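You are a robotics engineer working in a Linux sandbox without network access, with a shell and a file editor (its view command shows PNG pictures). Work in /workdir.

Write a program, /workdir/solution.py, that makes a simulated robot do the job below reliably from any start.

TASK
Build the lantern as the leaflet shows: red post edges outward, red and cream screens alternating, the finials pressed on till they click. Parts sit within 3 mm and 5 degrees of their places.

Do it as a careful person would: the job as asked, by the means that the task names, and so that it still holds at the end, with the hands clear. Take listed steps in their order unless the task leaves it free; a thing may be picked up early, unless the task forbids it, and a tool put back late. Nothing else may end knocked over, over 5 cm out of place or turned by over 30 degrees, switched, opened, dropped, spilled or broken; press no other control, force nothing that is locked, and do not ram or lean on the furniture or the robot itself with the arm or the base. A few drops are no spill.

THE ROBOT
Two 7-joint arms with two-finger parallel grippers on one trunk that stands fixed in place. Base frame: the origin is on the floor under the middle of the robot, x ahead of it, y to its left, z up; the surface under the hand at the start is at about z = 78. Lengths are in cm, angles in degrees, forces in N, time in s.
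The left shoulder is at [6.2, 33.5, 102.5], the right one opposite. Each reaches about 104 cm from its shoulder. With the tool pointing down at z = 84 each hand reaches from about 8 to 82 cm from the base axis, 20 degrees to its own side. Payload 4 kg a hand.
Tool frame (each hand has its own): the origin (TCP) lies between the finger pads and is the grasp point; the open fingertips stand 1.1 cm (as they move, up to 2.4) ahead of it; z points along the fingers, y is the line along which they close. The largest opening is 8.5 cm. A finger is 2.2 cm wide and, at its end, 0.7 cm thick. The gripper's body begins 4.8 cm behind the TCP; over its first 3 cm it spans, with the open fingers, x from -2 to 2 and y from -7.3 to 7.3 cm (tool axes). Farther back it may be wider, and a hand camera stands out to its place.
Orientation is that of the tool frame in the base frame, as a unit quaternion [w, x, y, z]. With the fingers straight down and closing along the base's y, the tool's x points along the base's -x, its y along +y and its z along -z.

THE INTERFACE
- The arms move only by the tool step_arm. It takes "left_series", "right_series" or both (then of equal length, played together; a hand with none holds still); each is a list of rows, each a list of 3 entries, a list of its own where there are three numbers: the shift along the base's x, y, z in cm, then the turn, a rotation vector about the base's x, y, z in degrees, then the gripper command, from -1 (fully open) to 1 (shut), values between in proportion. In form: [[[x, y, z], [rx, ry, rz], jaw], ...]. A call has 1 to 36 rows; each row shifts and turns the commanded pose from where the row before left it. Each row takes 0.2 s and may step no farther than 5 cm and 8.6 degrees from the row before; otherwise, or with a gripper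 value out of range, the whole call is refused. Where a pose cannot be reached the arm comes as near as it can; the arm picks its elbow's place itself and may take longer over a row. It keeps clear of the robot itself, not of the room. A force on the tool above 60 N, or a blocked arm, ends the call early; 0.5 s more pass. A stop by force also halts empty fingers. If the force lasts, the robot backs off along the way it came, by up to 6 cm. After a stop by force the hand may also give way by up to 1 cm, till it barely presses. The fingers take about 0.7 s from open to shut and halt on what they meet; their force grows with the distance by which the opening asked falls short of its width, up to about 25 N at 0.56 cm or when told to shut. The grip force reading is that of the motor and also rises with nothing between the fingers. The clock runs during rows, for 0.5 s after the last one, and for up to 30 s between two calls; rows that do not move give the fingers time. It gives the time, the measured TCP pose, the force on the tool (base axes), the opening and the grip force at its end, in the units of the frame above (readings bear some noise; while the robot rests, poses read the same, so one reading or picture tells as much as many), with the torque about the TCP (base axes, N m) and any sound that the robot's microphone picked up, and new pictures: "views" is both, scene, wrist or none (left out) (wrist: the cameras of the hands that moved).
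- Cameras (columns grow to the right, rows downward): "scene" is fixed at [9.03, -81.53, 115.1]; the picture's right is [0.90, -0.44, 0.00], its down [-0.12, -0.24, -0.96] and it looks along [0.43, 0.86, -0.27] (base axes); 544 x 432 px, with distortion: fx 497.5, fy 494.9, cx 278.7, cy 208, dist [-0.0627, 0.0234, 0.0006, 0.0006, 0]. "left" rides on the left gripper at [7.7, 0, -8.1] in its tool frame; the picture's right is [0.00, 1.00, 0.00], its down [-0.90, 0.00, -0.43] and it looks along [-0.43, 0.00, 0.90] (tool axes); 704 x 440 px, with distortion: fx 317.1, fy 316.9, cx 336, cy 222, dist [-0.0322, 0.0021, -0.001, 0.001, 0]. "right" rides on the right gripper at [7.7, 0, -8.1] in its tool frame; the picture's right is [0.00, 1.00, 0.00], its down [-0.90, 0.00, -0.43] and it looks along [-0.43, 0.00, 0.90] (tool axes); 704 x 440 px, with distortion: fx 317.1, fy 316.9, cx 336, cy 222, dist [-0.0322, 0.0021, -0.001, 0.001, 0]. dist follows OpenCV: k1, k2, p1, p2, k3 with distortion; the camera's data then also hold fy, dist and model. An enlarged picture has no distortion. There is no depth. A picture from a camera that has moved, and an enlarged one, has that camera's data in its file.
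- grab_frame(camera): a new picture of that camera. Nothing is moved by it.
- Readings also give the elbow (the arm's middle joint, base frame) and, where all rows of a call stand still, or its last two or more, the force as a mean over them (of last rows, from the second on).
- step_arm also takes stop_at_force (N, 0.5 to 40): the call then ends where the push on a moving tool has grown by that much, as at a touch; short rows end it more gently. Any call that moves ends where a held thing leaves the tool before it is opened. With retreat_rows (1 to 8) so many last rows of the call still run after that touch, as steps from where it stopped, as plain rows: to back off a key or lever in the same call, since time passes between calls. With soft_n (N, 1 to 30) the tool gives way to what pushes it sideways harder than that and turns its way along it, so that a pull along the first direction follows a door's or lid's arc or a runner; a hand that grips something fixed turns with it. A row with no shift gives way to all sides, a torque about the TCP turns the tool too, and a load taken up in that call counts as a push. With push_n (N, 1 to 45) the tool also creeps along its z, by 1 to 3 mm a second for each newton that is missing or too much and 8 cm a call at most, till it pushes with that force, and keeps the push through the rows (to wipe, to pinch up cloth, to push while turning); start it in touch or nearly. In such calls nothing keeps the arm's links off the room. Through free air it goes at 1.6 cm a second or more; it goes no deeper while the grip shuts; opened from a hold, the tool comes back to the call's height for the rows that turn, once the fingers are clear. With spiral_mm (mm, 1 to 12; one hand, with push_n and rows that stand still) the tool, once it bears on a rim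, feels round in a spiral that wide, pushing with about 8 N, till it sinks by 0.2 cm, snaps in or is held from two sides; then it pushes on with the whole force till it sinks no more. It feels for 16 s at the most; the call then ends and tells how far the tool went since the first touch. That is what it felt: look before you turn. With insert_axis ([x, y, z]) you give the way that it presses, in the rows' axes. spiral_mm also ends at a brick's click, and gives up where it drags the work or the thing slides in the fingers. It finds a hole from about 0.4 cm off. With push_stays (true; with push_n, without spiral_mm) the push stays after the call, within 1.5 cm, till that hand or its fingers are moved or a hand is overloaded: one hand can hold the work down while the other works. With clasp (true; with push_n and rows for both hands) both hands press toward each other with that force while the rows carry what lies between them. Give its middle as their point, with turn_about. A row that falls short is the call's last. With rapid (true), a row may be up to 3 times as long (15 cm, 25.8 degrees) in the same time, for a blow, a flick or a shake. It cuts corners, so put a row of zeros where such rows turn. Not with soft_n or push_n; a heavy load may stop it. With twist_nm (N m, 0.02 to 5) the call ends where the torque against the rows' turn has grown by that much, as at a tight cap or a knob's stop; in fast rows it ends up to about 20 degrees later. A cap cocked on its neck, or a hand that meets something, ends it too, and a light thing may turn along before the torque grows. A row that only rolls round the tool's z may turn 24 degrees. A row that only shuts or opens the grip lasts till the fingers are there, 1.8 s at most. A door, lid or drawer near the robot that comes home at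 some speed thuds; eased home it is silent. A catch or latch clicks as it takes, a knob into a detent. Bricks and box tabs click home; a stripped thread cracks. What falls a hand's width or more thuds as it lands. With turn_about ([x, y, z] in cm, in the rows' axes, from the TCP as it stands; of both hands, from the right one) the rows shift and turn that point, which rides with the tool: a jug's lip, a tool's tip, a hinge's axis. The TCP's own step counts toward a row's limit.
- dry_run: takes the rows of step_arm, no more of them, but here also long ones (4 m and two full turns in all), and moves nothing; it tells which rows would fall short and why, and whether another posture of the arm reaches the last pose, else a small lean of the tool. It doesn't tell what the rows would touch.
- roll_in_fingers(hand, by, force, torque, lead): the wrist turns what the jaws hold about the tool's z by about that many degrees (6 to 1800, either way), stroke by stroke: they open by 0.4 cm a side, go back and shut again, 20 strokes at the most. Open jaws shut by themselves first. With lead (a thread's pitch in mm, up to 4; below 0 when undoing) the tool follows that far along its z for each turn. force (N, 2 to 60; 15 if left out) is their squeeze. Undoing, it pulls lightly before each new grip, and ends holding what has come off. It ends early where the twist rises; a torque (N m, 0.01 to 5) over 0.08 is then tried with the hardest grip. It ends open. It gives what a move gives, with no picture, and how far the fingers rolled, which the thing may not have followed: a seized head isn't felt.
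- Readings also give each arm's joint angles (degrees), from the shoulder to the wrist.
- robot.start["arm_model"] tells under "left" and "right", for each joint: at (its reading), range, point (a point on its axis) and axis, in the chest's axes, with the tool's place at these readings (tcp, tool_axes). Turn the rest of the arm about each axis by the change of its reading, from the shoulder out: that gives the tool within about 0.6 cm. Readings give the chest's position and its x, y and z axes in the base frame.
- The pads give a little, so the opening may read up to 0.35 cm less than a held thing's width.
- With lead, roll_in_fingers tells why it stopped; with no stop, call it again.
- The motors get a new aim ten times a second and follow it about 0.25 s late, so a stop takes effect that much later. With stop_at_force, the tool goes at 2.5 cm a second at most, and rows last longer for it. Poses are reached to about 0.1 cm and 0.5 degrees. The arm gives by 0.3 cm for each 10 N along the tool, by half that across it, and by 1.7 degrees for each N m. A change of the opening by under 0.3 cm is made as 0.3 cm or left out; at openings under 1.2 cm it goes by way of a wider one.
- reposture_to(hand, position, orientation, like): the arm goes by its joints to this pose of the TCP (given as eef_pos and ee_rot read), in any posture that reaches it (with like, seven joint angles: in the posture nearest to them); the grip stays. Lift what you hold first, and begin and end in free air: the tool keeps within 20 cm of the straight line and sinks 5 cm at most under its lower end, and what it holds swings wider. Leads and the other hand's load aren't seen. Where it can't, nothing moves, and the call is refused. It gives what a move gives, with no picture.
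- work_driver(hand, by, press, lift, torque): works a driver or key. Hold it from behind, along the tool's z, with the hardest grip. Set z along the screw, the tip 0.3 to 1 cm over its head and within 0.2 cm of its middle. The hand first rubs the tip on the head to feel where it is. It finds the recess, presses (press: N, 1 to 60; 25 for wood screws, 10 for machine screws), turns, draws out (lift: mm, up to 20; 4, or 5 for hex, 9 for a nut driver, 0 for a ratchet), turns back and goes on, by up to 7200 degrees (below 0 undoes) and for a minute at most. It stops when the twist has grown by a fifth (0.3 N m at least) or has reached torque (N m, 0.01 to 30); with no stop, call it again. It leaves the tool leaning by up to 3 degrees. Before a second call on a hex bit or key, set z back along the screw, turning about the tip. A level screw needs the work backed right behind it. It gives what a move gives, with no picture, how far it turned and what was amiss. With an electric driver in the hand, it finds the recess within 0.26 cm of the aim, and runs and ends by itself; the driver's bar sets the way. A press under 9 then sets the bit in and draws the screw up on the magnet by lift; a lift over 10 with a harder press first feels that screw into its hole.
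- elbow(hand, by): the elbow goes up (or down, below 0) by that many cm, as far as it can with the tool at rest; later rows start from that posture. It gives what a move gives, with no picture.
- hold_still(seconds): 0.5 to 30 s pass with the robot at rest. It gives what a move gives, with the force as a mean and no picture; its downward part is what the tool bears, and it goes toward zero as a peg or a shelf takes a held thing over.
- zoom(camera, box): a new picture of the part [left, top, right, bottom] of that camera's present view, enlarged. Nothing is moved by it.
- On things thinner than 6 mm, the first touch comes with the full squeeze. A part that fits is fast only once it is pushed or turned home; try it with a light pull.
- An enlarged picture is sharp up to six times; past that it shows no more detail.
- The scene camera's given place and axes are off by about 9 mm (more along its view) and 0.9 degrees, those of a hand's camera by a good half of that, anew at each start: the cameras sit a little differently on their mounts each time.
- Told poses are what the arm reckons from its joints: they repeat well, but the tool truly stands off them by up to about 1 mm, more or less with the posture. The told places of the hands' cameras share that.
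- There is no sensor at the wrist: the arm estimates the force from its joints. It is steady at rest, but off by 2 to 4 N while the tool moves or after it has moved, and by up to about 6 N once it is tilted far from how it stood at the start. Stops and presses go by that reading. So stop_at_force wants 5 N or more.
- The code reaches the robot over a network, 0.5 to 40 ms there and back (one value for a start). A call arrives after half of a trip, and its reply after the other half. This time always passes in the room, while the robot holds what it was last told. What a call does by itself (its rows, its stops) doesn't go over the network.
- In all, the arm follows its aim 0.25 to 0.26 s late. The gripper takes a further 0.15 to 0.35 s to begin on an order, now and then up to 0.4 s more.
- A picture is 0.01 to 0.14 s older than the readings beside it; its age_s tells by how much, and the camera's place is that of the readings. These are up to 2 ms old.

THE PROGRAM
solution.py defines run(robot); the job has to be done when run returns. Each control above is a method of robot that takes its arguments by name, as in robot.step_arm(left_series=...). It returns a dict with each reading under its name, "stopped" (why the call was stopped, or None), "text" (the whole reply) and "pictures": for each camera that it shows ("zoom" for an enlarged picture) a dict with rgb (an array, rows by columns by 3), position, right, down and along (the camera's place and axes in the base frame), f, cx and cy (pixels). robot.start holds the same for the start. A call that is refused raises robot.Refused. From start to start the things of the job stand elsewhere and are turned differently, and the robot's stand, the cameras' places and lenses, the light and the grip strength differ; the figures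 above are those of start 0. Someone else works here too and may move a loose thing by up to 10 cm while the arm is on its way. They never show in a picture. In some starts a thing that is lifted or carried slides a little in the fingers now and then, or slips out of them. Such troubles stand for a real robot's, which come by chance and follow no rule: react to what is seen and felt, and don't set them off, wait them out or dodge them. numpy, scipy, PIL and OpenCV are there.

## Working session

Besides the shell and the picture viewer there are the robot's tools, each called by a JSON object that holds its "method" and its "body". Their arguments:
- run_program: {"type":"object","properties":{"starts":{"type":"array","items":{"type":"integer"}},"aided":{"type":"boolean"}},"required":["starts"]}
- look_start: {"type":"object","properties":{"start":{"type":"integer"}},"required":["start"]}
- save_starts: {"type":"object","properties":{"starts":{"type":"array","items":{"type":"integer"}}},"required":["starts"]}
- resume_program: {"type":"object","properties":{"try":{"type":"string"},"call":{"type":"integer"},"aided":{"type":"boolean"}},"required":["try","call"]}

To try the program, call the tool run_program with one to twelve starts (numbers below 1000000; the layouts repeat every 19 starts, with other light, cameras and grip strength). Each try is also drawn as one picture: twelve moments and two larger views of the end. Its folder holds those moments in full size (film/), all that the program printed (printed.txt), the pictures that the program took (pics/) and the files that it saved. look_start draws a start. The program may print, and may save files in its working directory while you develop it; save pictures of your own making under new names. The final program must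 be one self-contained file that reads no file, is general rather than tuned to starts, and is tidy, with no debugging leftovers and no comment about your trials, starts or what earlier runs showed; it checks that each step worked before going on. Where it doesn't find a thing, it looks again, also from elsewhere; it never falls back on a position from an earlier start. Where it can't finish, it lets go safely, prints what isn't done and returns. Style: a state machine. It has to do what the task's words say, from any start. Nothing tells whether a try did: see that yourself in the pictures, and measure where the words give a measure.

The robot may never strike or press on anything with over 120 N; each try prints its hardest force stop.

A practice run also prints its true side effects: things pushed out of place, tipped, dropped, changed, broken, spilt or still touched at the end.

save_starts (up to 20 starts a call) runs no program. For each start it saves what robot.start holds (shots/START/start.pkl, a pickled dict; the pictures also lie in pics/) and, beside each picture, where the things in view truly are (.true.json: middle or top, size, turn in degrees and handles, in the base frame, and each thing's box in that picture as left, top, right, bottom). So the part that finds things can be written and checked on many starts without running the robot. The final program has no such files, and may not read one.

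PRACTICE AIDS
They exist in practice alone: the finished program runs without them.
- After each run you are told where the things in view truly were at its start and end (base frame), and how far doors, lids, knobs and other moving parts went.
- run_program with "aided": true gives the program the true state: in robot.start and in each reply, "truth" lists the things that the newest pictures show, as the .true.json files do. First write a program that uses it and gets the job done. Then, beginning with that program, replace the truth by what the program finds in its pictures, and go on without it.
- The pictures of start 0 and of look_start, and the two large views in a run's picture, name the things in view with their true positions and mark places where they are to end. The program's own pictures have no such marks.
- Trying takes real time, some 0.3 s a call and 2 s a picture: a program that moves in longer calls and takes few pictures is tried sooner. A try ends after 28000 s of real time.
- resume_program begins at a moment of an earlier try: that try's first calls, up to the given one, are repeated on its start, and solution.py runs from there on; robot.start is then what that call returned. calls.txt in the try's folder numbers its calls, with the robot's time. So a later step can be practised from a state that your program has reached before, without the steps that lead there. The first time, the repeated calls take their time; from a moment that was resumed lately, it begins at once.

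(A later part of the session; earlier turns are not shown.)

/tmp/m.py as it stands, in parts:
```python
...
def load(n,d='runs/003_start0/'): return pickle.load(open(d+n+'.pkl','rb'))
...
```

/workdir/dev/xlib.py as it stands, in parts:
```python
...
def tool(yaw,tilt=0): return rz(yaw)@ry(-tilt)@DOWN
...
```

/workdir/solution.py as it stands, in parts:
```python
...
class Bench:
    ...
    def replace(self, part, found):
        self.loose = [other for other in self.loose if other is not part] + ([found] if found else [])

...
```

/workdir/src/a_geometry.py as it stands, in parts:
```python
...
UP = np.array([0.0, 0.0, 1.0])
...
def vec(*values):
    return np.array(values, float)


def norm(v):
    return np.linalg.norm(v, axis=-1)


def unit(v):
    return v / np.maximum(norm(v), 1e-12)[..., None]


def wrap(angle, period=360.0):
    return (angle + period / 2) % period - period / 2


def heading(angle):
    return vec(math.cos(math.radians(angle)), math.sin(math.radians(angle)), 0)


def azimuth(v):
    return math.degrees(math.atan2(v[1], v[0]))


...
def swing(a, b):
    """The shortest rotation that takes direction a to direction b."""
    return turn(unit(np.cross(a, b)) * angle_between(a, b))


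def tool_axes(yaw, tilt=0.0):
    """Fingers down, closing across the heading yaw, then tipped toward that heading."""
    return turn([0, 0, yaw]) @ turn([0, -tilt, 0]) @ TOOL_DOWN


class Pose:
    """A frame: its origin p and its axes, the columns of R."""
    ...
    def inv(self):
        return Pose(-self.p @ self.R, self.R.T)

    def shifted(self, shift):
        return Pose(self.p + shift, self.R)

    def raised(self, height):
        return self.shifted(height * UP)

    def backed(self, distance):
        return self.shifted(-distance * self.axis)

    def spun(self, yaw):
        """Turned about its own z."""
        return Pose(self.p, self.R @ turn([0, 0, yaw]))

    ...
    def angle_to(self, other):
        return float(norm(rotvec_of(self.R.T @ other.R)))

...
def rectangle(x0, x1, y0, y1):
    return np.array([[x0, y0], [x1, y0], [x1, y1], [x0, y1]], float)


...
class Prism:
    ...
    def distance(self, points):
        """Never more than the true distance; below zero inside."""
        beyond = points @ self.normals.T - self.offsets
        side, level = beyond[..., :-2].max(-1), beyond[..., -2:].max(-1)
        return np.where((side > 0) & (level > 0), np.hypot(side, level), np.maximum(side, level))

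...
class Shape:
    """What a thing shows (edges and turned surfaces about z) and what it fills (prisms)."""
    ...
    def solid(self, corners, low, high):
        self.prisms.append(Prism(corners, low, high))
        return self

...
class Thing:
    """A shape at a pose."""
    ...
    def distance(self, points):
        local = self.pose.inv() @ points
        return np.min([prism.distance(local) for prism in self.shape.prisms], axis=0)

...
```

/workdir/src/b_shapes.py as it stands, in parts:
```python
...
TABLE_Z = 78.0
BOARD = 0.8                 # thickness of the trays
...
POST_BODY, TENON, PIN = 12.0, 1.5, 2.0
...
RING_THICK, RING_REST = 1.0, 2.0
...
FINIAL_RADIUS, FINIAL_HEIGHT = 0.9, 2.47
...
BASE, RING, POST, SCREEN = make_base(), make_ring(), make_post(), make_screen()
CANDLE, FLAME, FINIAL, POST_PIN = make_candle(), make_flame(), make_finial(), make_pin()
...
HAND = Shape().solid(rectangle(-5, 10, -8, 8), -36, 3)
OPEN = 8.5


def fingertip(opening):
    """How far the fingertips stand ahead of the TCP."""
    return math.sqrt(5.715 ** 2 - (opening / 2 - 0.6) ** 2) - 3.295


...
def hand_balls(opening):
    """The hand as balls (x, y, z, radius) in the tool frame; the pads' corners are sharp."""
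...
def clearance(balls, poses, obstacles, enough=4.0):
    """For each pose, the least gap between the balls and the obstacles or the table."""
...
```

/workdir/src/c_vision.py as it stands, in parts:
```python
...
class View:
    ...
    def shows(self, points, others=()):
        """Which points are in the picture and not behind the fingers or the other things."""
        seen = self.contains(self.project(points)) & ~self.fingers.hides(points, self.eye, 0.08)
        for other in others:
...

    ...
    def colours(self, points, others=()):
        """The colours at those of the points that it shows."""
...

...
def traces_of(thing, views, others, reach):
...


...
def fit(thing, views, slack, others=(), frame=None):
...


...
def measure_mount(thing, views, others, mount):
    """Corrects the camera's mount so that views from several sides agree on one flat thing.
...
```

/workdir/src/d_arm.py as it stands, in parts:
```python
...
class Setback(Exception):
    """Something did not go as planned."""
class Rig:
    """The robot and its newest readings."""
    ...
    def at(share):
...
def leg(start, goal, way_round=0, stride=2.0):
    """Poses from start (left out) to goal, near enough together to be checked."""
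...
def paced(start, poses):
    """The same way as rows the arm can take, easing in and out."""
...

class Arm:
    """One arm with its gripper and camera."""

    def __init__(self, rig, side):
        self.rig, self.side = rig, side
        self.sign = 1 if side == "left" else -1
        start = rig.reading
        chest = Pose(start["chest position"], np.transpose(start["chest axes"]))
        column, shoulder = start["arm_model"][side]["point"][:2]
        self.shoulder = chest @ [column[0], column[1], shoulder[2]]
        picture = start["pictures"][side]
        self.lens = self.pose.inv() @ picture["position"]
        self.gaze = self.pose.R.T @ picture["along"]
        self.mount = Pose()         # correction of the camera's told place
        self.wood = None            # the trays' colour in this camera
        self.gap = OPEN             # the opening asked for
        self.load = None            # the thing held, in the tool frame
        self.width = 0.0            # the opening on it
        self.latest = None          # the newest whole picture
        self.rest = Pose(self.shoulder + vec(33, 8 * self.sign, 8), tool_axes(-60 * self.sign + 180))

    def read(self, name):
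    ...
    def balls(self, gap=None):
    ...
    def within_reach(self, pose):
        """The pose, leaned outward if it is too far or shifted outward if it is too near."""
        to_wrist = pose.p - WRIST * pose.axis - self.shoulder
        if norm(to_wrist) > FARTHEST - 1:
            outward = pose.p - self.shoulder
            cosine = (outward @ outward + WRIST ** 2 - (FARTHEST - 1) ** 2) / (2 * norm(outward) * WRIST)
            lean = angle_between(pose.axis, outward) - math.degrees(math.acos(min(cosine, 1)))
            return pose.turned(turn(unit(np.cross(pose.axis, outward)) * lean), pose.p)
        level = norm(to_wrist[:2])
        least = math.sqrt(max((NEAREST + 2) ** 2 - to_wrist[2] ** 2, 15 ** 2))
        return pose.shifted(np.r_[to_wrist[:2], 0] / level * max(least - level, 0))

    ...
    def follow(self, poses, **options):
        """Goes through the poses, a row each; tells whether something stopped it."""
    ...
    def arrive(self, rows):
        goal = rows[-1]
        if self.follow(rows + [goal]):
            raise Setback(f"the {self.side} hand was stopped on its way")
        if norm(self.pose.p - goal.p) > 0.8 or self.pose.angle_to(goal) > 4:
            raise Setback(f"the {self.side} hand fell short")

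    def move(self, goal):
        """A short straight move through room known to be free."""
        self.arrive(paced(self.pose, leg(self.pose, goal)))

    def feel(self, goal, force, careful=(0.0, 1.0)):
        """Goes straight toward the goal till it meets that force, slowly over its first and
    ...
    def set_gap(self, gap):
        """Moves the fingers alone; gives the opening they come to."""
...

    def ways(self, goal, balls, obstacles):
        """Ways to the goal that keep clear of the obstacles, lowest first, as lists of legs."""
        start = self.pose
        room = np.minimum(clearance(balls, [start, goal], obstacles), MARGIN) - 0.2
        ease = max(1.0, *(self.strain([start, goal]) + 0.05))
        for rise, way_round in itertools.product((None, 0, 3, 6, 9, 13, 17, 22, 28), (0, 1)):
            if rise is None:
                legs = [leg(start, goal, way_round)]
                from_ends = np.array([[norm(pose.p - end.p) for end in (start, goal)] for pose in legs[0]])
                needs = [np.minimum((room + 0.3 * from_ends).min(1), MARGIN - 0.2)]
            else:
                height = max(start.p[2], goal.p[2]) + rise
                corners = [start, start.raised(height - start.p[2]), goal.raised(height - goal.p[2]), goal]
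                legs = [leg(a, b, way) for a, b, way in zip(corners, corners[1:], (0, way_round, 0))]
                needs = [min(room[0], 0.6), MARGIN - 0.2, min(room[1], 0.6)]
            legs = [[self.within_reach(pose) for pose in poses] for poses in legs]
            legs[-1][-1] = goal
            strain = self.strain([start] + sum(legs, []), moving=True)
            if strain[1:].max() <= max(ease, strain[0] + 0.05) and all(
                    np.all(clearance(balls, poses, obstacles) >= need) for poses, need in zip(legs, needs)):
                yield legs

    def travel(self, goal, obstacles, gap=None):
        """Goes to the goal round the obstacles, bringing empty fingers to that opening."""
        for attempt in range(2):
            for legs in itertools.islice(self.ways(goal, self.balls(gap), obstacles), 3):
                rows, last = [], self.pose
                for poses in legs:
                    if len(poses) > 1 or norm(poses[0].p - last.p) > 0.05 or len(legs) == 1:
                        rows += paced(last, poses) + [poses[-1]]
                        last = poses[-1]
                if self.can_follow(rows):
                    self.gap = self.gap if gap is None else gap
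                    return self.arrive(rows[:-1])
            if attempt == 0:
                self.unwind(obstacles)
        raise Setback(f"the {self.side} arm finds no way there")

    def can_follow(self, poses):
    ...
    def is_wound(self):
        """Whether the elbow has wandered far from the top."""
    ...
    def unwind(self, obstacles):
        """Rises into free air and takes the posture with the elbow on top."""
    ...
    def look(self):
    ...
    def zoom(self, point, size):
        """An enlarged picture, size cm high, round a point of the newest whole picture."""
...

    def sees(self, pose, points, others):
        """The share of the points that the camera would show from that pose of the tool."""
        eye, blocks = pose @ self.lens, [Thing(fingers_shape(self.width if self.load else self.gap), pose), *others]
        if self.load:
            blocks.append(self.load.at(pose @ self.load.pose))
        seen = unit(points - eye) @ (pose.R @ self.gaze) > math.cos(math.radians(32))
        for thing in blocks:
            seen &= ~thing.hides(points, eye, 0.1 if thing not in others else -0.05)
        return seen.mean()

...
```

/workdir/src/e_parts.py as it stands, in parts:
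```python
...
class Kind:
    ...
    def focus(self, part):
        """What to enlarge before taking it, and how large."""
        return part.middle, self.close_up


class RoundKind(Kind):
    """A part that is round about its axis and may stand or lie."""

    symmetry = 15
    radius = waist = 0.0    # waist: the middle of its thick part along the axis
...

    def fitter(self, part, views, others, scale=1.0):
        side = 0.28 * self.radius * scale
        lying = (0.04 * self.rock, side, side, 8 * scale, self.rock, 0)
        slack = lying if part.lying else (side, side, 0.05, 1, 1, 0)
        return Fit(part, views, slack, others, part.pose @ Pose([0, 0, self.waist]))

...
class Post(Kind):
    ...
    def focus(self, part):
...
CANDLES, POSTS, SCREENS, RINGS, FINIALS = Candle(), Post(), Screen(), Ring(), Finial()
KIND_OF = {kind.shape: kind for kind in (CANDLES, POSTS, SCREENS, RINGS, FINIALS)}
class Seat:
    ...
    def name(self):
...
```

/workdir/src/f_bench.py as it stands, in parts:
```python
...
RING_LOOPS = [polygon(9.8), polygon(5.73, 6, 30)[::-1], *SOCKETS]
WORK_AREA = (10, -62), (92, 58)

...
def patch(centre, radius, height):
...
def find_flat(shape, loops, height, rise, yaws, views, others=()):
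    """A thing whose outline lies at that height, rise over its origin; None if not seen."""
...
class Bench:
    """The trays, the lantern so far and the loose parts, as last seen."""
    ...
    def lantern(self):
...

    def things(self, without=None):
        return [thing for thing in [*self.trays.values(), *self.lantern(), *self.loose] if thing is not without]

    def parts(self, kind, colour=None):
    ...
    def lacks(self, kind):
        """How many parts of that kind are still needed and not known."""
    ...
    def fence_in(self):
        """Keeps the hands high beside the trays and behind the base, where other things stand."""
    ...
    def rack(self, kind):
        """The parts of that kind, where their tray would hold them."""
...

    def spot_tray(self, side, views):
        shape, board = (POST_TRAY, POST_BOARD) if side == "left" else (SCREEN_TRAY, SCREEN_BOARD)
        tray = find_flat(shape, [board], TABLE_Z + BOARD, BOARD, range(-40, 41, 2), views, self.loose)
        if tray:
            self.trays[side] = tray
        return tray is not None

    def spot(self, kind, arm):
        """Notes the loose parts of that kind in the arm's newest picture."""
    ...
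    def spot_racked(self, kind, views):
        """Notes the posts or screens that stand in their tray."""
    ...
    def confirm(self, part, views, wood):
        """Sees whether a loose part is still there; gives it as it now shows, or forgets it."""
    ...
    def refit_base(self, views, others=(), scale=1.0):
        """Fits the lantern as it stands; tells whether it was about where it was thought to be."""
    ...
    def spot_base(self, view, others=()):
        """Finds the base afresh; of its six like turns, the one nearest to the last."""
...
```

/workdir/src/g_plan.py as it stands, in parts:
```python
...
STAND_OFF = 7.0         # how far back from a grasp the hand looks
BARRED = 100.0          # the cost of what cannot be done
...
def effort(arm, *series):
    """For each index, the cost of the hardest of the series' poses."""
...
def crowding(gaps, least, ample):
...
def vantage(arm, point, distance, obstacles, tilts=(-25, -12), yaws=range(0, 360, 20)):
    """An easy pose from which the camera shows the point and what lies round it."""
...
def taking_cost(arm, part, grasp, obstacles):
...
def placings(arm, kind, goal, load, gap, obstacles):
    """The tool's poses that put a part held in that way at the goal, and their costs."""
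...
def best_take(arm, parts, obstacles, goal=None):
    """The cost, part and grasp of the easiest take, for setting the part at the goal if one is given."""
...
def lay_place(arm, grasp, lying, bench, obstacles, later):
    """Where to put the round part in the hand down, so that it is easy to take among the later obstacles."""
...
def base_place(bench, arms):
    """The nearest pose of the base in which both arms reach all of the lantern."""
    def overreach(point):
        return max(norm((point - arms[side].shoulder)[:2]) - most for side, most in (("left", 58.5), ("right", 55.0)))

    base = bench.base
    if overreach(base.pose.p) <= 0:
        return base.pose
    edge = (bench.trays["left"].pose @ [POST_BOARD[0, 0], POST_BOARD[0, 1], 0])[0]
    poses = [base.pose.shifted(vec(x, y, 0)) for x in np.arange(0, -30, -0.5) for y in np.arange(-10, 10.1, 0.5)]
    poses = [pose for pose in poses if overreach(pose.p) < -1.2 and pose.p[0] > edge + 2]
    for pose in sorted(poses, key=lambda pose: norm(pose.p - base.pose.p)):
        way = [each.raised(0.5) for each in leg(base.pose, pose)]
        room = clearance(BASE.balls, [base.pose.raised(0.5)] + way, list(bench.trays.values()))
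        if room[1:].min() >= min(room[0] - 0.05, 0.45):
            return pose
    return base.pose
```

```bash
cd /workdir; python3 - <<'E'
p='src/g_plan.py'; s=open(p).read()
old=s[s.index("        way = [each.raised(0.5) for each in leg(base.pose, pose)]"):s.index("            return pose\n    return base.pose")]
new='''        rims = np.array([each @ BASE.balls[:, :3] for each in [base.pose, *leg(base.pose, pose)]])
        room = np.min([tray.distance(rims).min(1) for tray in bench.trays.values()], axis=0)
        if room.min() >= min(room[0], 1.0):
'''
s=s.replace(old,new); open(p,'w').write(s)
E
cat > src/h_job.py <<'E'
# ------------------------------------------------------------------------------- the job

class State(enum.Enum):
    SURVEY = enum.auto()        # find the trays and the base
    CALIBRATE = enum.auto()     # measure the cameras' mounts
    NEXT = enum.auto()          # what the leaflet asks for next
    CHOOSE = enum.auto()        # which part, and how to take it
    TAKE = enum.auto()
    RELAY = enum.auto()         # lay it down where it can be taken better
    SHIFT = enum.auto()         # draw the base within reach of both arms
    CARRY = enum.auto()
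    ALIGN = enum.auto()
    INSERT = enum.auto()
    CHECK = enum.auto()
    PRESS = enum.auto()
    INSPECT = enum.auto()
    RECOVER = enum.auto()
    FINISH = enum.auto()
    DONE = enum.auto()


TOUCH = 8.0             # the force that counts as a touch
MOST_FAILURES = 6       # at one seat
MOST_SETBACKS = 30


class Job:
    """The state machine.  Each state is a method that gives the next state."""

    def __init__(self, robot):
        self.rig = Rig(robot)
        self.arms = {side: Arm(self.rig, side) for side in ("left", "right")}
        self.arm = self.arms["right"]
        self.bench = Bench()
        self.seat = self.part = self.grasp = None
        self.goal = None        # the tool's pose with the held part in its seat
        self.lost_at = None     # where a part was before it went missing
        self.calibrated = False
        self.setbacks = self.relays = self.shifts = self.inspections = 0

    def run(self):
        state = State.SURVEY
        while state is not State.DONE:
            try:
                state = getattr(self, state.name.lower())()
            except Setback as setback:
                print(f"{state.name.lower()}: {setback}")
                state = State.DONE if state is State.FINISH else State.RECOVER
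        self.report()

    def report(self):
        undone = [f"{seat.name} not in place" for seat in self.bench.seats if not seat.filled]
        undone += ["finial not pressed home" for seat in self.bench.steps[-1] if seat.filled and not seat.pressed]
        print("not done: " + ", ".join(undone) if undone else "the lantern is built")

    # moving about

    def obstacles(self, arm=None):
        hands = [Thing(HAND, other.pose) for other in self.arms.values() if other is not (arm or self.arm)]
        unknown = [] if self.bench.fences else [Thing(UNKNOWN, Pose(TABLE_Z * UP))]
        return self.bench.things() + self.bench.fences + hands + unknown

    def park(self, arm):
        if norm(arm.pose.p - arm.rest.p) > 2:
            poses = [arm.rest.spun(yaw) for yaw in range(0, 360, 30)]
            costs = effort(arm, poses) + [arm.pose.angle_to(pose) / 300 for pose in poses]
            arm.travel(poses[costs.argmin()], self.obstacles(arm))

    def use(self, side):
        """Gives that arm the room."""
        self.park(self.arms["left" if side == "right" else "right"])
        self.arm = self.arms[side]
        return self.arm

    def look_at(self, point, distance=36.0, **choices):
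        """A picture of the point from above, or None where the arm can't get there."""
        pose = vantage(self.arm, point, distance, self.obstacles(), **choices)
        if pose is None:
            return None
        self.arm.travel(pose, self.obstacles())
        return self.arm.look()

    def in_hand(self):
        return [self.arm.held] if self.arm.load else []

    def search(self, kind):
        """Looks from place to place till all the parts of that kind are known."""
        bench = self.bench
        left, right, base = bench.trays["left"].pose, bench.trays["right"].pose, bench.base.pose
        places = {"left": [left @ [x, y, 1] for x, y in ((-13, -5), (0, -3), (-13, -22), (-12, 12), (4, -20), (3, 13))],
                  "right": [right @ [x, y, 1] for x, y in ((2, 0), (15, 3), (-3, 18), (14, 20))]}
        tour = [(kind.hand, place) for place in places.pop(kind.hand)] + [(kind.hand, base.p)]
        tour += [(side, place) for side in places for place in places[side]]
        if self.lost_at is not None:
            tour.insert(0, (self.arm.side, np.r_[self.lost_at[:2], TABLE_Z + 1]))
        self.lost_at = None
        for side, place in tour:
            if bench.lacks(kind) > 0 and self.use(side) and self.look_at(place):
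                bench.spot(kind, self.arm)

    def locate_base(self, views):
        """Brings the base's pose up to date, looking for it afresh if it has moved; tells if it had."""
        bench, before = self.bench, self.bench.base.pose
        if bench.refit_base(views, self.in_hand()):
            return False
        middle = before.p + bench.top() * UP
        for shift in (vec(0, 0, 0), vec(-6, 6, 0), vec(-6, -6, 0)):
            view = self.look_at(middle + shift, 32)
            if view and bench.spot_base(view, self.in_hand()):
                bench.refit_base([view], self.in_hand())
                return True
        raise Setback("the base is not to be seen")

    # getting to know the bench

    def survey(self):
        bench = self.bench
        for side in ("right", "left"):
            self.arm = arm = self.arms[side]
            if arm.is_wound():
                arm.unwind(self.obstacles())
            for x, y in ((47, 22), (60, 20), (38, 18), (50, 32)):
                view = self.look_at(vec(x, y * arm.sign, TABLE_Z), 44, tilts=(-12, -20))
                if view and (side in bench.trays or bench.spot_tray(side, [view])):
                    if (bench.base or bench.spot_base(view)) or side == "right":
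                        break
        if len(bench.trays) < 2 or not bench.base:
            raise Setback("the trays and the base are not all to be seen")
        bench.fence_in()
        return State.CALIBRATE

    def calibrate(self):
        bench = self.bench
        bench.loose = []
        for side, kind in (("right", SCREENS), ("left", POSTS)):
            arm, tray = self.use(side), bench.trays[side]
            bench.loose += bench.rack(kind)
            point = tray.pose @ [-6 if side == "left" else 3, 0, 2]
            outward = azimuth(point - arm.shoulder) + 180
            yaws = [outward + offset for offset in (-135, -45, 45, 135)]
            if wrap(azimuth(-arm.pose.R[:, 0]) - outward) > 0:
                yaws.reverse()
            views = [self.look_at(point, 35, tilts=(0, -10, -20), yaws=[yaw]) for yaw in yaws]
            bench.calibrate(arm, kind, [view for view in views if view])
        self.calibrated = True
        for kind in (CANDLES, FINIALS):
            if kind is FINIALS:
                bench.spot(kind, self.arm)
            self.search(kind)
        return State.NEXT

    # one part after another

    def next(self):
        bench = self.bench
        self.seat = None
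        if not any(seat.filled for seat in bench.seats) and self.relays < 6 and self.choose_misplaced():
            return State.TAKE
        for step in bench.steps:
            empty = [seat for seat in step if not seat.filled]
            if empty:
                shoulder = self.arms[empty[0].kind.hand].shoulder
                self.seat = max(empty, key=lambda seat: norm(bench.seated(seat).pose.p - shoulder))
                return State.CHOOSE
        self.seat = next((seat for seat in bench.steps[-1] if not seat.pressed), None)
        return State.PRESS if self.seat else State.INSPECT

    def choose_misplaced(self):
        """Picks a finial that lies in the base's way or that the lantern would shut in."""
        bench, arm = self.bench, self.arms["left"]
        place = base_place(bench, self.arms)
        way = np.array([pose.p for pose in leg(bench.base.pose, place)])
        for part in bench.parts(FINIALS):
            nearest = norm((way - part.middle)[:, :2]).min()
            blocks = len(way) > 1 and nearest < 12.5
            if blocks or nearest < 18 and not best_take(arm, [part], bench.finished(place))[1]:
                _, self.part, self.grasp = best_take(arm, [part], self.obstacles(arm))
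                if self.part:
                    self.use("left")
                    return True
        return False

    def choose(self):
        bench, seat = self.bench, self.seat
        parts = bench.parts(seat.kind, seat.colour)
        if not parts or self.lost_at is not None:
            self.search(seat.kind)
            parts = bench.parts(seat.kind, seat.colour)
        goal = base_place(bench, self.arms) @ seat.pose if seat.kind is CANDLES else bench.seated(seat).pose
        for side in sorted(self.arms, key=lambda side: side != seat.kind.hand):
            arm = self.arms[side]
            obstacles = [thing for thing in self.obstacles(arm) if thing.shape is not HAND]
            _, self.part, self.grasp = best_take(arm, parts, obstacles, goal)
            if self.part:
                self.use(side)
                return State.TAKE
        bench.loose = [part for part in bench.loose if part not in parts]
        raise Setback(f"no {seat.name} can be taken" if parts else f"no {seat.name} is to be seen")

    def take(self):
        arm, bench, grasp, kind = self.arm, self.bench, self.grasp, KIND_OF[self.part.shape]
        planned = self.part.pose @ grasp.tool
        arm.travel(arm.within_reach(planned.backed(STAND_OFF)), self.obstacles(), grasp.gap)
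        point, size = kind.focus(self.part)
        views = [arm.look()] + ([arm.zoom(point, size)] if size else [])
        part = bench.confirm(self.part, views, arm.wood)
        if part is None:
            self.lost_at = point
            raise Setback(f"the {kind.name} is not where it was")
        others = [thing for thing in self.obstacles() if thing is not part]
        if taking_cost(arm, part, grasp, others) >= BARRED:
            raise Setback(f"the {kind.name} lies otherwise than it seemed")
        pick = part.pose @ grasp.tool
        gate = arm.within_reach(pick.backed(kind.gate))
        arm.move(arm.within_reach(pick.backed(STAND_OFF)), gate)
        short = arm.feel(pick, TOUCH)
        width = arm.set_gap(0) if short < 0.5 else 0
        if abs(width - grasp.width) > 0.3 + 0.03 * grasp.width:
            arm.set_gap(grasp.gap)
            arm.move(gate)
            raise Setback(f"the fingers did not get the {kind.name}")
        bench.loose.remove(part)
        self.part, nominal, lies = part, grasp.tool.inv(), arm.pose.inv() @ part.pose
        arm.width, arm.load = width, part.at(Pose([lies.p[0], nominal.p[1], lies.p[2]], nominal.R))
        if arm.feel(arm.within_reach(arm.pose.raised(kind.lift)), 25, careful=(0.6, 0)) > 0.5:
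            arm.let_go(grasp.gap)
            raise Setback(f"the {kind.name} does not come away")
        if self.seat is None or not grasp.direct:
            return State.RELAY
        return State.SHIFT if kind is CANDLES else State.CARRY

    def relay(self):
        self.relays += 1
        self.lay_down()
        return State.NEXT

    def lay_down(self):
        """Lays a round part on a free place, or any other where it was taken."""
        arm, bench, part = self.arm, self.bench, self.part
        kind = KIND_OF[part.shape]
        if isinstance(kind, RoundKind):
            later = [thing for thing in bench.things() if thing.shape is not BASE]
            later += bench.finished(base_place(bench, self.arms))
            part = lay_place(arm, self.grasp, part.lying, bench, self.obstacles(), later) or part
        goal = part.pose @ arm.load.pose.inv()
        arm.travel(arm.within_reach(goal.raised(kind.lift)), self.obstacles())
        arm.feel(goal.raised(-0.1), TOUCH)
        bench.loose.append(part)
        arm.let_go(self.grasp.gap)
        arm.move(arm.within_reach(arm.pose.backed(STAND_OFF)))

    def shift(self):
        """Draws the base along by the shut fingers in its well."""
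        bench, carrier = self.bench, self.arm
        while self.shifts < 3 and norm(base_place(bench, self.arms).p - bench.base.pose.p) > 0.1:
            self.shifts += 1
            arm = self.use("right")
            arm.travel(self.fingers_on(bench.base.pose.p + STAND_OFF * UP), self.obstacles(), 0)
            if self.locate_base([arm.look()]):
                continue
            well, place = bench.base.pose.p, base_place(bench, self.arms)
            inside = Pose(well + (fingertip(0) - 1.1) * UP, arm.pose.R)
            arm.move(inside.raised(2.2))
            if arm.feel(inside, TOUCH) < 0.3:
                way = unit(place.p - well)
                arm.feel(inside.shifted(place.p - well + 0.8 * way), 30, careful=(1.2, 1.0))
                arm.move(arm.pose.shifted(-0.6 * way))
                bench.base = bench.base.at(bench.base.pose.shifted((arm.pose.p - 0.2 * way - well) * [1, 1, 0]))
            arm.move(arm.pose.raised(STAND_OFF + 3))
            view = arm.look()
            bench.spot_base(view)
            self.locate_base([view])
        self.use(carrier.side)
        return State.CARRY

    def fingers_on(self, point):
        """An easy pose with the shut fingers straight down and their tips at the point."""
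        arm = self.arm
        poses = [arm.within_reach(Pose(point + fingertip(0) * UP, tool_axes(yaw))) for yaw in range(0, 360, 15)]
        costs = effort(arm, poses) + crowding(clearance(hand_balls(0), poses, self.obstacles()), 0.3, 1.0)
        return poses[np.argmin(costs + [arm.pose.angle_to(pose) / 150 for pose in poses])]

    def carry(self):
        arm, seat, obstacles = self.arm, self.seat, self.obstacles()
        seated = self.bench.seated(seat).pose
        poses, costs = placings(arm, seat.kind, seated, arm.load.pose, self.grasp.gap, obstacles)
        costs += [arm.pose.angle_to(pose) / 400 for pose in poses]
        self.goal = poses[costs.argmin()]
        hover = self.goal.raised(seat.kind.hover)
        if seat.kind is FINIALS:
            pin = seated @ patch([0, 0], 0.35, seat.kind.entry)
            beside = [hover.shifted(distance * heading(yaw)) for distance in (0, 1, 2.5, 4) for yaw in range(0, 360, 45)]
            hover = max(beside, key=lambda pose: arm.sees(pose, pin, []))
        arm.travel(arm.within_reach(hover), obstacles)
        return State.ALIGN

    def align(self):
        """Sees how the part sits in the fingers and where its seat is."""
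        arm, bench, seat, kind = self.arm, self.bench, self.seat, self.seat.kind
        views = [arm.look()]
        if kind.close_up:
            views.append(arm.zoom((arm.held.pose.p + bench.seated(seat).pose @ [0, 0, kind.entry]) / 2, kind.close_up))
        before = arm.load.pose
        arm.see_load(views, bench.things())
        if self.locate_base(views):
            return State.CARRY
        if before.angle_to(arm.load.pose) > 8 or norm(before.p - arm.load.pose.p) > 1.2:
            return State.CARRY
        seated = bench.pinned(seat, views, self.in_hand()) if kind is FINIALS else bench.seated(seat).pose
        self.goal = kind.nearest_turn(seated, arm.held.pose) @ arm.load.pose.inv()
        return State.INSERT

    def insert(self):
        arm, seat, kind, goal = self.arm, self.seat, self.seat.kind, self.goal
        clicks = self.rig.clicks

        def height():
            return arm.pose.p[2] - goal.p[2]

        def lower(force):
            end = Pose([*arm.pose.p[:2], goal.p[2] + kind.release], goal.R)
            arm.feel(end, force, careful=(1.6, 1.0))
            return height() < max(kind.release, 0) + 0.15

        arm.move(arm.within_reach(goal.raised(kind.hover)), goal.raised(kind.entry + 0.6))
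        home = lower(TOUCH)
        if not home and height() > kind.entry - 0.6:
            arm.spiral()
        if not (home or lower(2 * TOUCH)):
            arm.feel(Pose([*arm.pose.p[:2], goal.p[2] + kind.entry + 0.8], arm.pose.R), 30)
            raise Setback(f"the {seat.name} does not go in")
        seat.filled, seat.pressed = True, self.rig.clicks > clicks
        arm.let_go(self.grasp.gap)
        arm.move(arm.within_reach(arm.pose.backed(STAND_OFF)))
        return State.CHECK

    def check(self):
        bench, seat = self.bench, self.seat
        point = bench.seated(seat).pose @ [0, 0, seat.kind.height]
        view = self.arm.look()
        for yaws in (None, range(0, 180, 20), range(180, 360, 20)):
            view = self.look_at(point, 24, yaws=yaws, tilts=(0, -10)) if yaws else view
            if view and bench.is_seated(seat, [view]):
                return State.NEXT
        seat.filled, self.lost_at = False, point
        raise Setback(f"the {seat.name} is not in its place")

    def press(self):
        """Presses a finial down with the shut fingers till it clicks."""
        bench, seat = self.bench, self.seat

        def top():
            return bench.seated(seat).pose @ [0, 0, FINIAL_HEIGHT]

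        arm = self.use("left" if norm((top() - self.arms["left"].shoulder)[:2]) < 65 else "right")
        arm.travel(self.fingers_on(top() + 5 * UP), self.obstacles(), 0)
        view = arm.look()
        if self.locate_base([view]):
            return State.PRESS
        if not bench.is_seated(seat, [view]):
            return State.CHECK
        home = arm.within_reach(Pose(top() + fingertip(0) * UP, swing(arm.pose.axis, -UP) @ arm.pose.R))
        arm.move(home.raised(1.0))
        clicks = self.rig.clicks
        for force in (22, 36):
            if self.rig.clicks == clicks:
                arm.feel(home.raised(-1.5), force, careful=(0, 3))
        seat.pressed = self.rig.clicks > clicks
        arm.move(arm.within_reach(home.raised(2.5)))
        if not seat.pressed:
            raise Setback("the finial did not click")
        return State.NEXT

    def inspect(self):
        """Looks the lantern over from three sides."""
        bench, arm = self.bench, self.use("left")
        point = bench.base.pose.p + 9 * UP
        outward = azimuth(point - arm.shoulder) + 180
        views = [self.look_at(point, 34, tilts=(10, 0, -10), yaws=[outward + offset]) for offset in (-120, 0, 120)]
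        views = [view for view in views if view]
        self.locate_base(views)
        for seat in bench.seats:
            seat.filled = bench.is_seated(seat, views)
        self.inspections += 1
        missing = [seat for seat in bench.seats if not seat.filled]
        return State.NEXT if missing and self.inspections < 3 and missing[0].kind is FINIALS else State.FINISH

    # trouble

    def recover(self):
        self.setbacks += 1
        if self.seat:
            self.seat.failures += 1
        if self.setbacks > MOST_SETBACKS or (self.seat.failures if self.seat else 0) > MOST_FAILURES:
            return State.FINISH
        if not self.calibrated:
            return State.SURVEY if self.setbacks < 4 else State.FINISH
        for arm in self.arms.values():
            if arm.dropped_at is not None:
                self.lost_at, arm.dropped_at = arm.dropped_at, None
            if arm.load:
                self.arm = arm
                return State.CARRY if self.seat and self.grasp.direct else State.RELAY
        return State.NEXT

    def finish(self):
        """Lets go safely and takes the hands away."""
        for arm in self.arms.values():
            if arm.load:
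                self.arm = arm
                self.lay_down()
        for arm in (self.arm, *self.arms.values()):
            self.park(arm)
        return State.DONE


def run(robot):
    Job(robot).run()
E
python3 - <<'E'
p='/workdir/src/b_shapes.py'; s=open(p).read()
s=s.replace("OPEN = 8.5\n","UNKNOWN = Shape().solid(rectangle(0, 120, -90, 90), 0, 24)      # what may stand on a table not yet seen\nOPEN = 8.5\n")
open(p,'w').write(s)

p='/workdir/src/d_arm.py'; s=open(p).read()
s=s.replace("        self.latest = None          # the newest whole picture\n","        self.dropped_at = None      # where a part slipped out\n        self.latest = None          # the newest whole picture\n")
s=s.replace("            self.load = None\n            raise","            self.dropped_at, self.load = self.pose.p, None\n            raise")
s=s.replace('''    def move(self, goal):
        """A short straight move through room known to be free."""
        self.arrive(paced(self.pose, leg(self.pose, goal)))
''','''    def move(self, *goals):
        """Short straight moves through room known to be free."""
        self.arrive(rows_through(self.pose, [leg(a, b) for a, b in zip([self.pose, *goals], goals)]))
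''')
s=s.replace('''class Arm:
''','''def rows_through(start, legs):
    """Rows along the legs, with a row of rest at each corner."""
    rows = []
    for poses in legs:
        last = rows[-1] if rows else start
        if len(poses) > 1 or norm(poses[0].p - last.p) > 0.03 or last.angle_to(poses[0]) > 0.2:
            rows += paced(last, poses) + poses[-1:]
    return rows or legs[-1]


class Arm:
''')
s=s.replace("        if self.follow(rows + [goal]):","        if self.follow(rows):")
old=s[s.index("                rows, last = [], self.pose\n"):s.index("            if attempt == 0:")]
new='''                rows = rows_through(self.pose, legs)
                if self.can_follow(rows):
                    self.gap = self.gap if gap is None else gap
                    return self.arrive(rows)
'''
s=s.replace(old,new)
s=s.replace('''    def ways(self''','''    def let_go(self, gap):
        self.load = None
        self.set_gap(gap)

    def spiral(self):
        """Feels round for the hole under a held part that bears on its rim."""
        self.follow([self.pose], push_n=12, spiral_mm=3, insert_axis=[0, 0, -1])

    def ways(self''')
s=s.replace('''    def sees(self''','''    def see_load(self, views, others):
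        """Measures how the part sits in the fingers; it may have slid between the pads."""
        pads = self.pose @ Pose([0, 0, fingertip(self.width) - 1])
        held, score = fit(self.held, views, (0.08, 0.04, 0.1, 0.3, 0.7, 0.7), others, pads)
        slid, better = fit(self.held, views, (0.5, 0.05, 0.8, 0.5, 6, 1), others, pads)
        if better > score + 0.08:
            held, score = slid, better
        if score > 0.35:
            self.load = held.at(self.pose.inv() @ held.pose)

    def sees(self''')
open(p,'w').write(s)

p='/workdir/src/e_parts.py'; s=open(p).read()
s=s.replace('''        return part.middle, self.close_up

''','''        return part.middle, self.close_up

    def nearest_turn(self, seated, held):
        """Of the like poses in a seat, the one nearest to how the part is held."""
        return min((seated.spun(yaw) for yaw in range(0, 360, self.symmetry)), key=held.angle_to)

''',1)
s=s.replace('''    def fitter(self, part''','''    def nearest_turn(self, seated, held):
        return Pose(seated.p, swing(held.axis, UP) @ held.R)

    def fitter(self, part''')
open(p,'w').write(s)

p='/workdir/src/f_bench.py'; s=open(p).read()
s=s.replace('''    def things(self, without=None):
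        return [thing for thing in [*self.trays.values(), *self.lantern(), *self.loose] if thing is not without]
''','''    def finished(self, place):
        """The trays and the whole lantern, its base at that pose."""
        parts = [Thing(seat.kind.shape, place @ seat.pose) for seat in self.seats if seat.kind is not CANDLES]
        return [*self.trays.values(), Thing(BASE, place), *parts]

    def top(self):
        """How high the lantern stands over its base."""
        return max([0] + [seat.pose.p[2] + seat.kind.height for seat in self.seats if seat.filled])

    def things(self):
        return [*self.trays.values(), *self.lantern(), *self.loose]
''')
s=s.replace('''    def spot_tray(self, side, views):''','''    def calibrate(self, arm, kind, views):
        """Measures the arm's camera on its tray or the ring, then notes what the tray holds."""
        racked = self.parts(kind)
        if len(views) < 3:
            raise Setback(f"the {arm.side} camera can't be brought round its tray")
        ring = kind is SCREENS and find_flat(RING, RING_LOOPS, TABLE_Z + RING_REST + RING_THICK, RING_THICK,
                                             range(0, 60, 3), views, racked)
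        for _ in range(2):
            target, arm.mount = measure_mount(ring or self.trays[arm.side], views, racked, arm.mount)
            if ring:
                ring = target
                self.loose = [ring] + racked
            self.spot_tray(arm.side, views)
        tray = self.trays[arm.side]
        bare = tray.pose @ np.vstack([patch(place, 2, BOARD) for place in BARE_WOOD[arm.side]])
        arm.wood = np.median(np.vstack([view.colours(bare, self.loose) for view in views]), axis=0)
        self.loose = [part for part in self.loose if part not in racked]
        self.spot_racked(kind, views)

    def spot_tray(self, side, views):''')
s=s.replace("WORK_AREA = ","BARE_WOOD = {\"left\": ((-18, -7), (-12, -7), (-15, 1), (-15, 7)), \"right\": ((-6, -8.5), (-6, 8.5), (8, -8.5), (8, 8.5))}\nWORK_AREA = ")
s+='''    def pinned(self, seat, views, others):
        """A finial's seat, centred on the pin as it shows."""
        pose = self.seated(seat).pose
        pin, score = fit(Thing(POST_PIN, pose.raised(-POST_BODY - RING_THICK)), views[-1:],
                         (0.07, 0.07, 0.02, 0, 0, 0), [*others, self.seated(self.steps[4][0])])
        return Pose([*pin.pose.p[:2], pose.p[2]], pose.R) if score > 0.5 else pose

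    def is_seated(self, seat, views):
        """Whether the part shows in its seat; one that is hidden is taken on trust."""
        part = self.seated(seat)
        others = [thing for thing in self.things() if thing.shape is not part.shape
                  or norm(thing.pose.p - part.pose.p) > 0.1]
        if not traces_of(part, views, others, 0):
            return seat.filled
        found, score = fit(part, views, (0.1, 0.1, 0.15, 0.5, 0.5, 1), others, Pose(part.middle, part.pose.R))
        return score > 0.4 and norm(found.middle - part.middle) < 0.35

'''
open(p,'w').write(s)
E
tail -c 600 src/f_bench.py | cat -A | tail -8 | cut -c1-100; grep -n "^    def pinned" -B4 src/f_bench.py
```

```text
        part = self.seated(seat)$
        others = [thing for thing in self.things() if thing.shape is not part.shape$
                  or norm(thing.pose.p - part.pose.p) > 0.1]$
        if not traces_of(part, views, others, 0):$
            return seat.filled$
        found, score = fit(part, views, (0.1, 0.1, 0.15, 0.5, 0.5, 1), others, Pose(part.middle, par
        return score > 0.4 and norm(found.middle - part.middle) < 0.35$
$
258-            self.base = Thing(BASE, Pose.flat([*found.pose.p[:2], TABLE_Z + BASE_HEIGHT], yaw))
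259-        return found is not None
260-
261-
262:    def pinned(self, seat, views, others):
```

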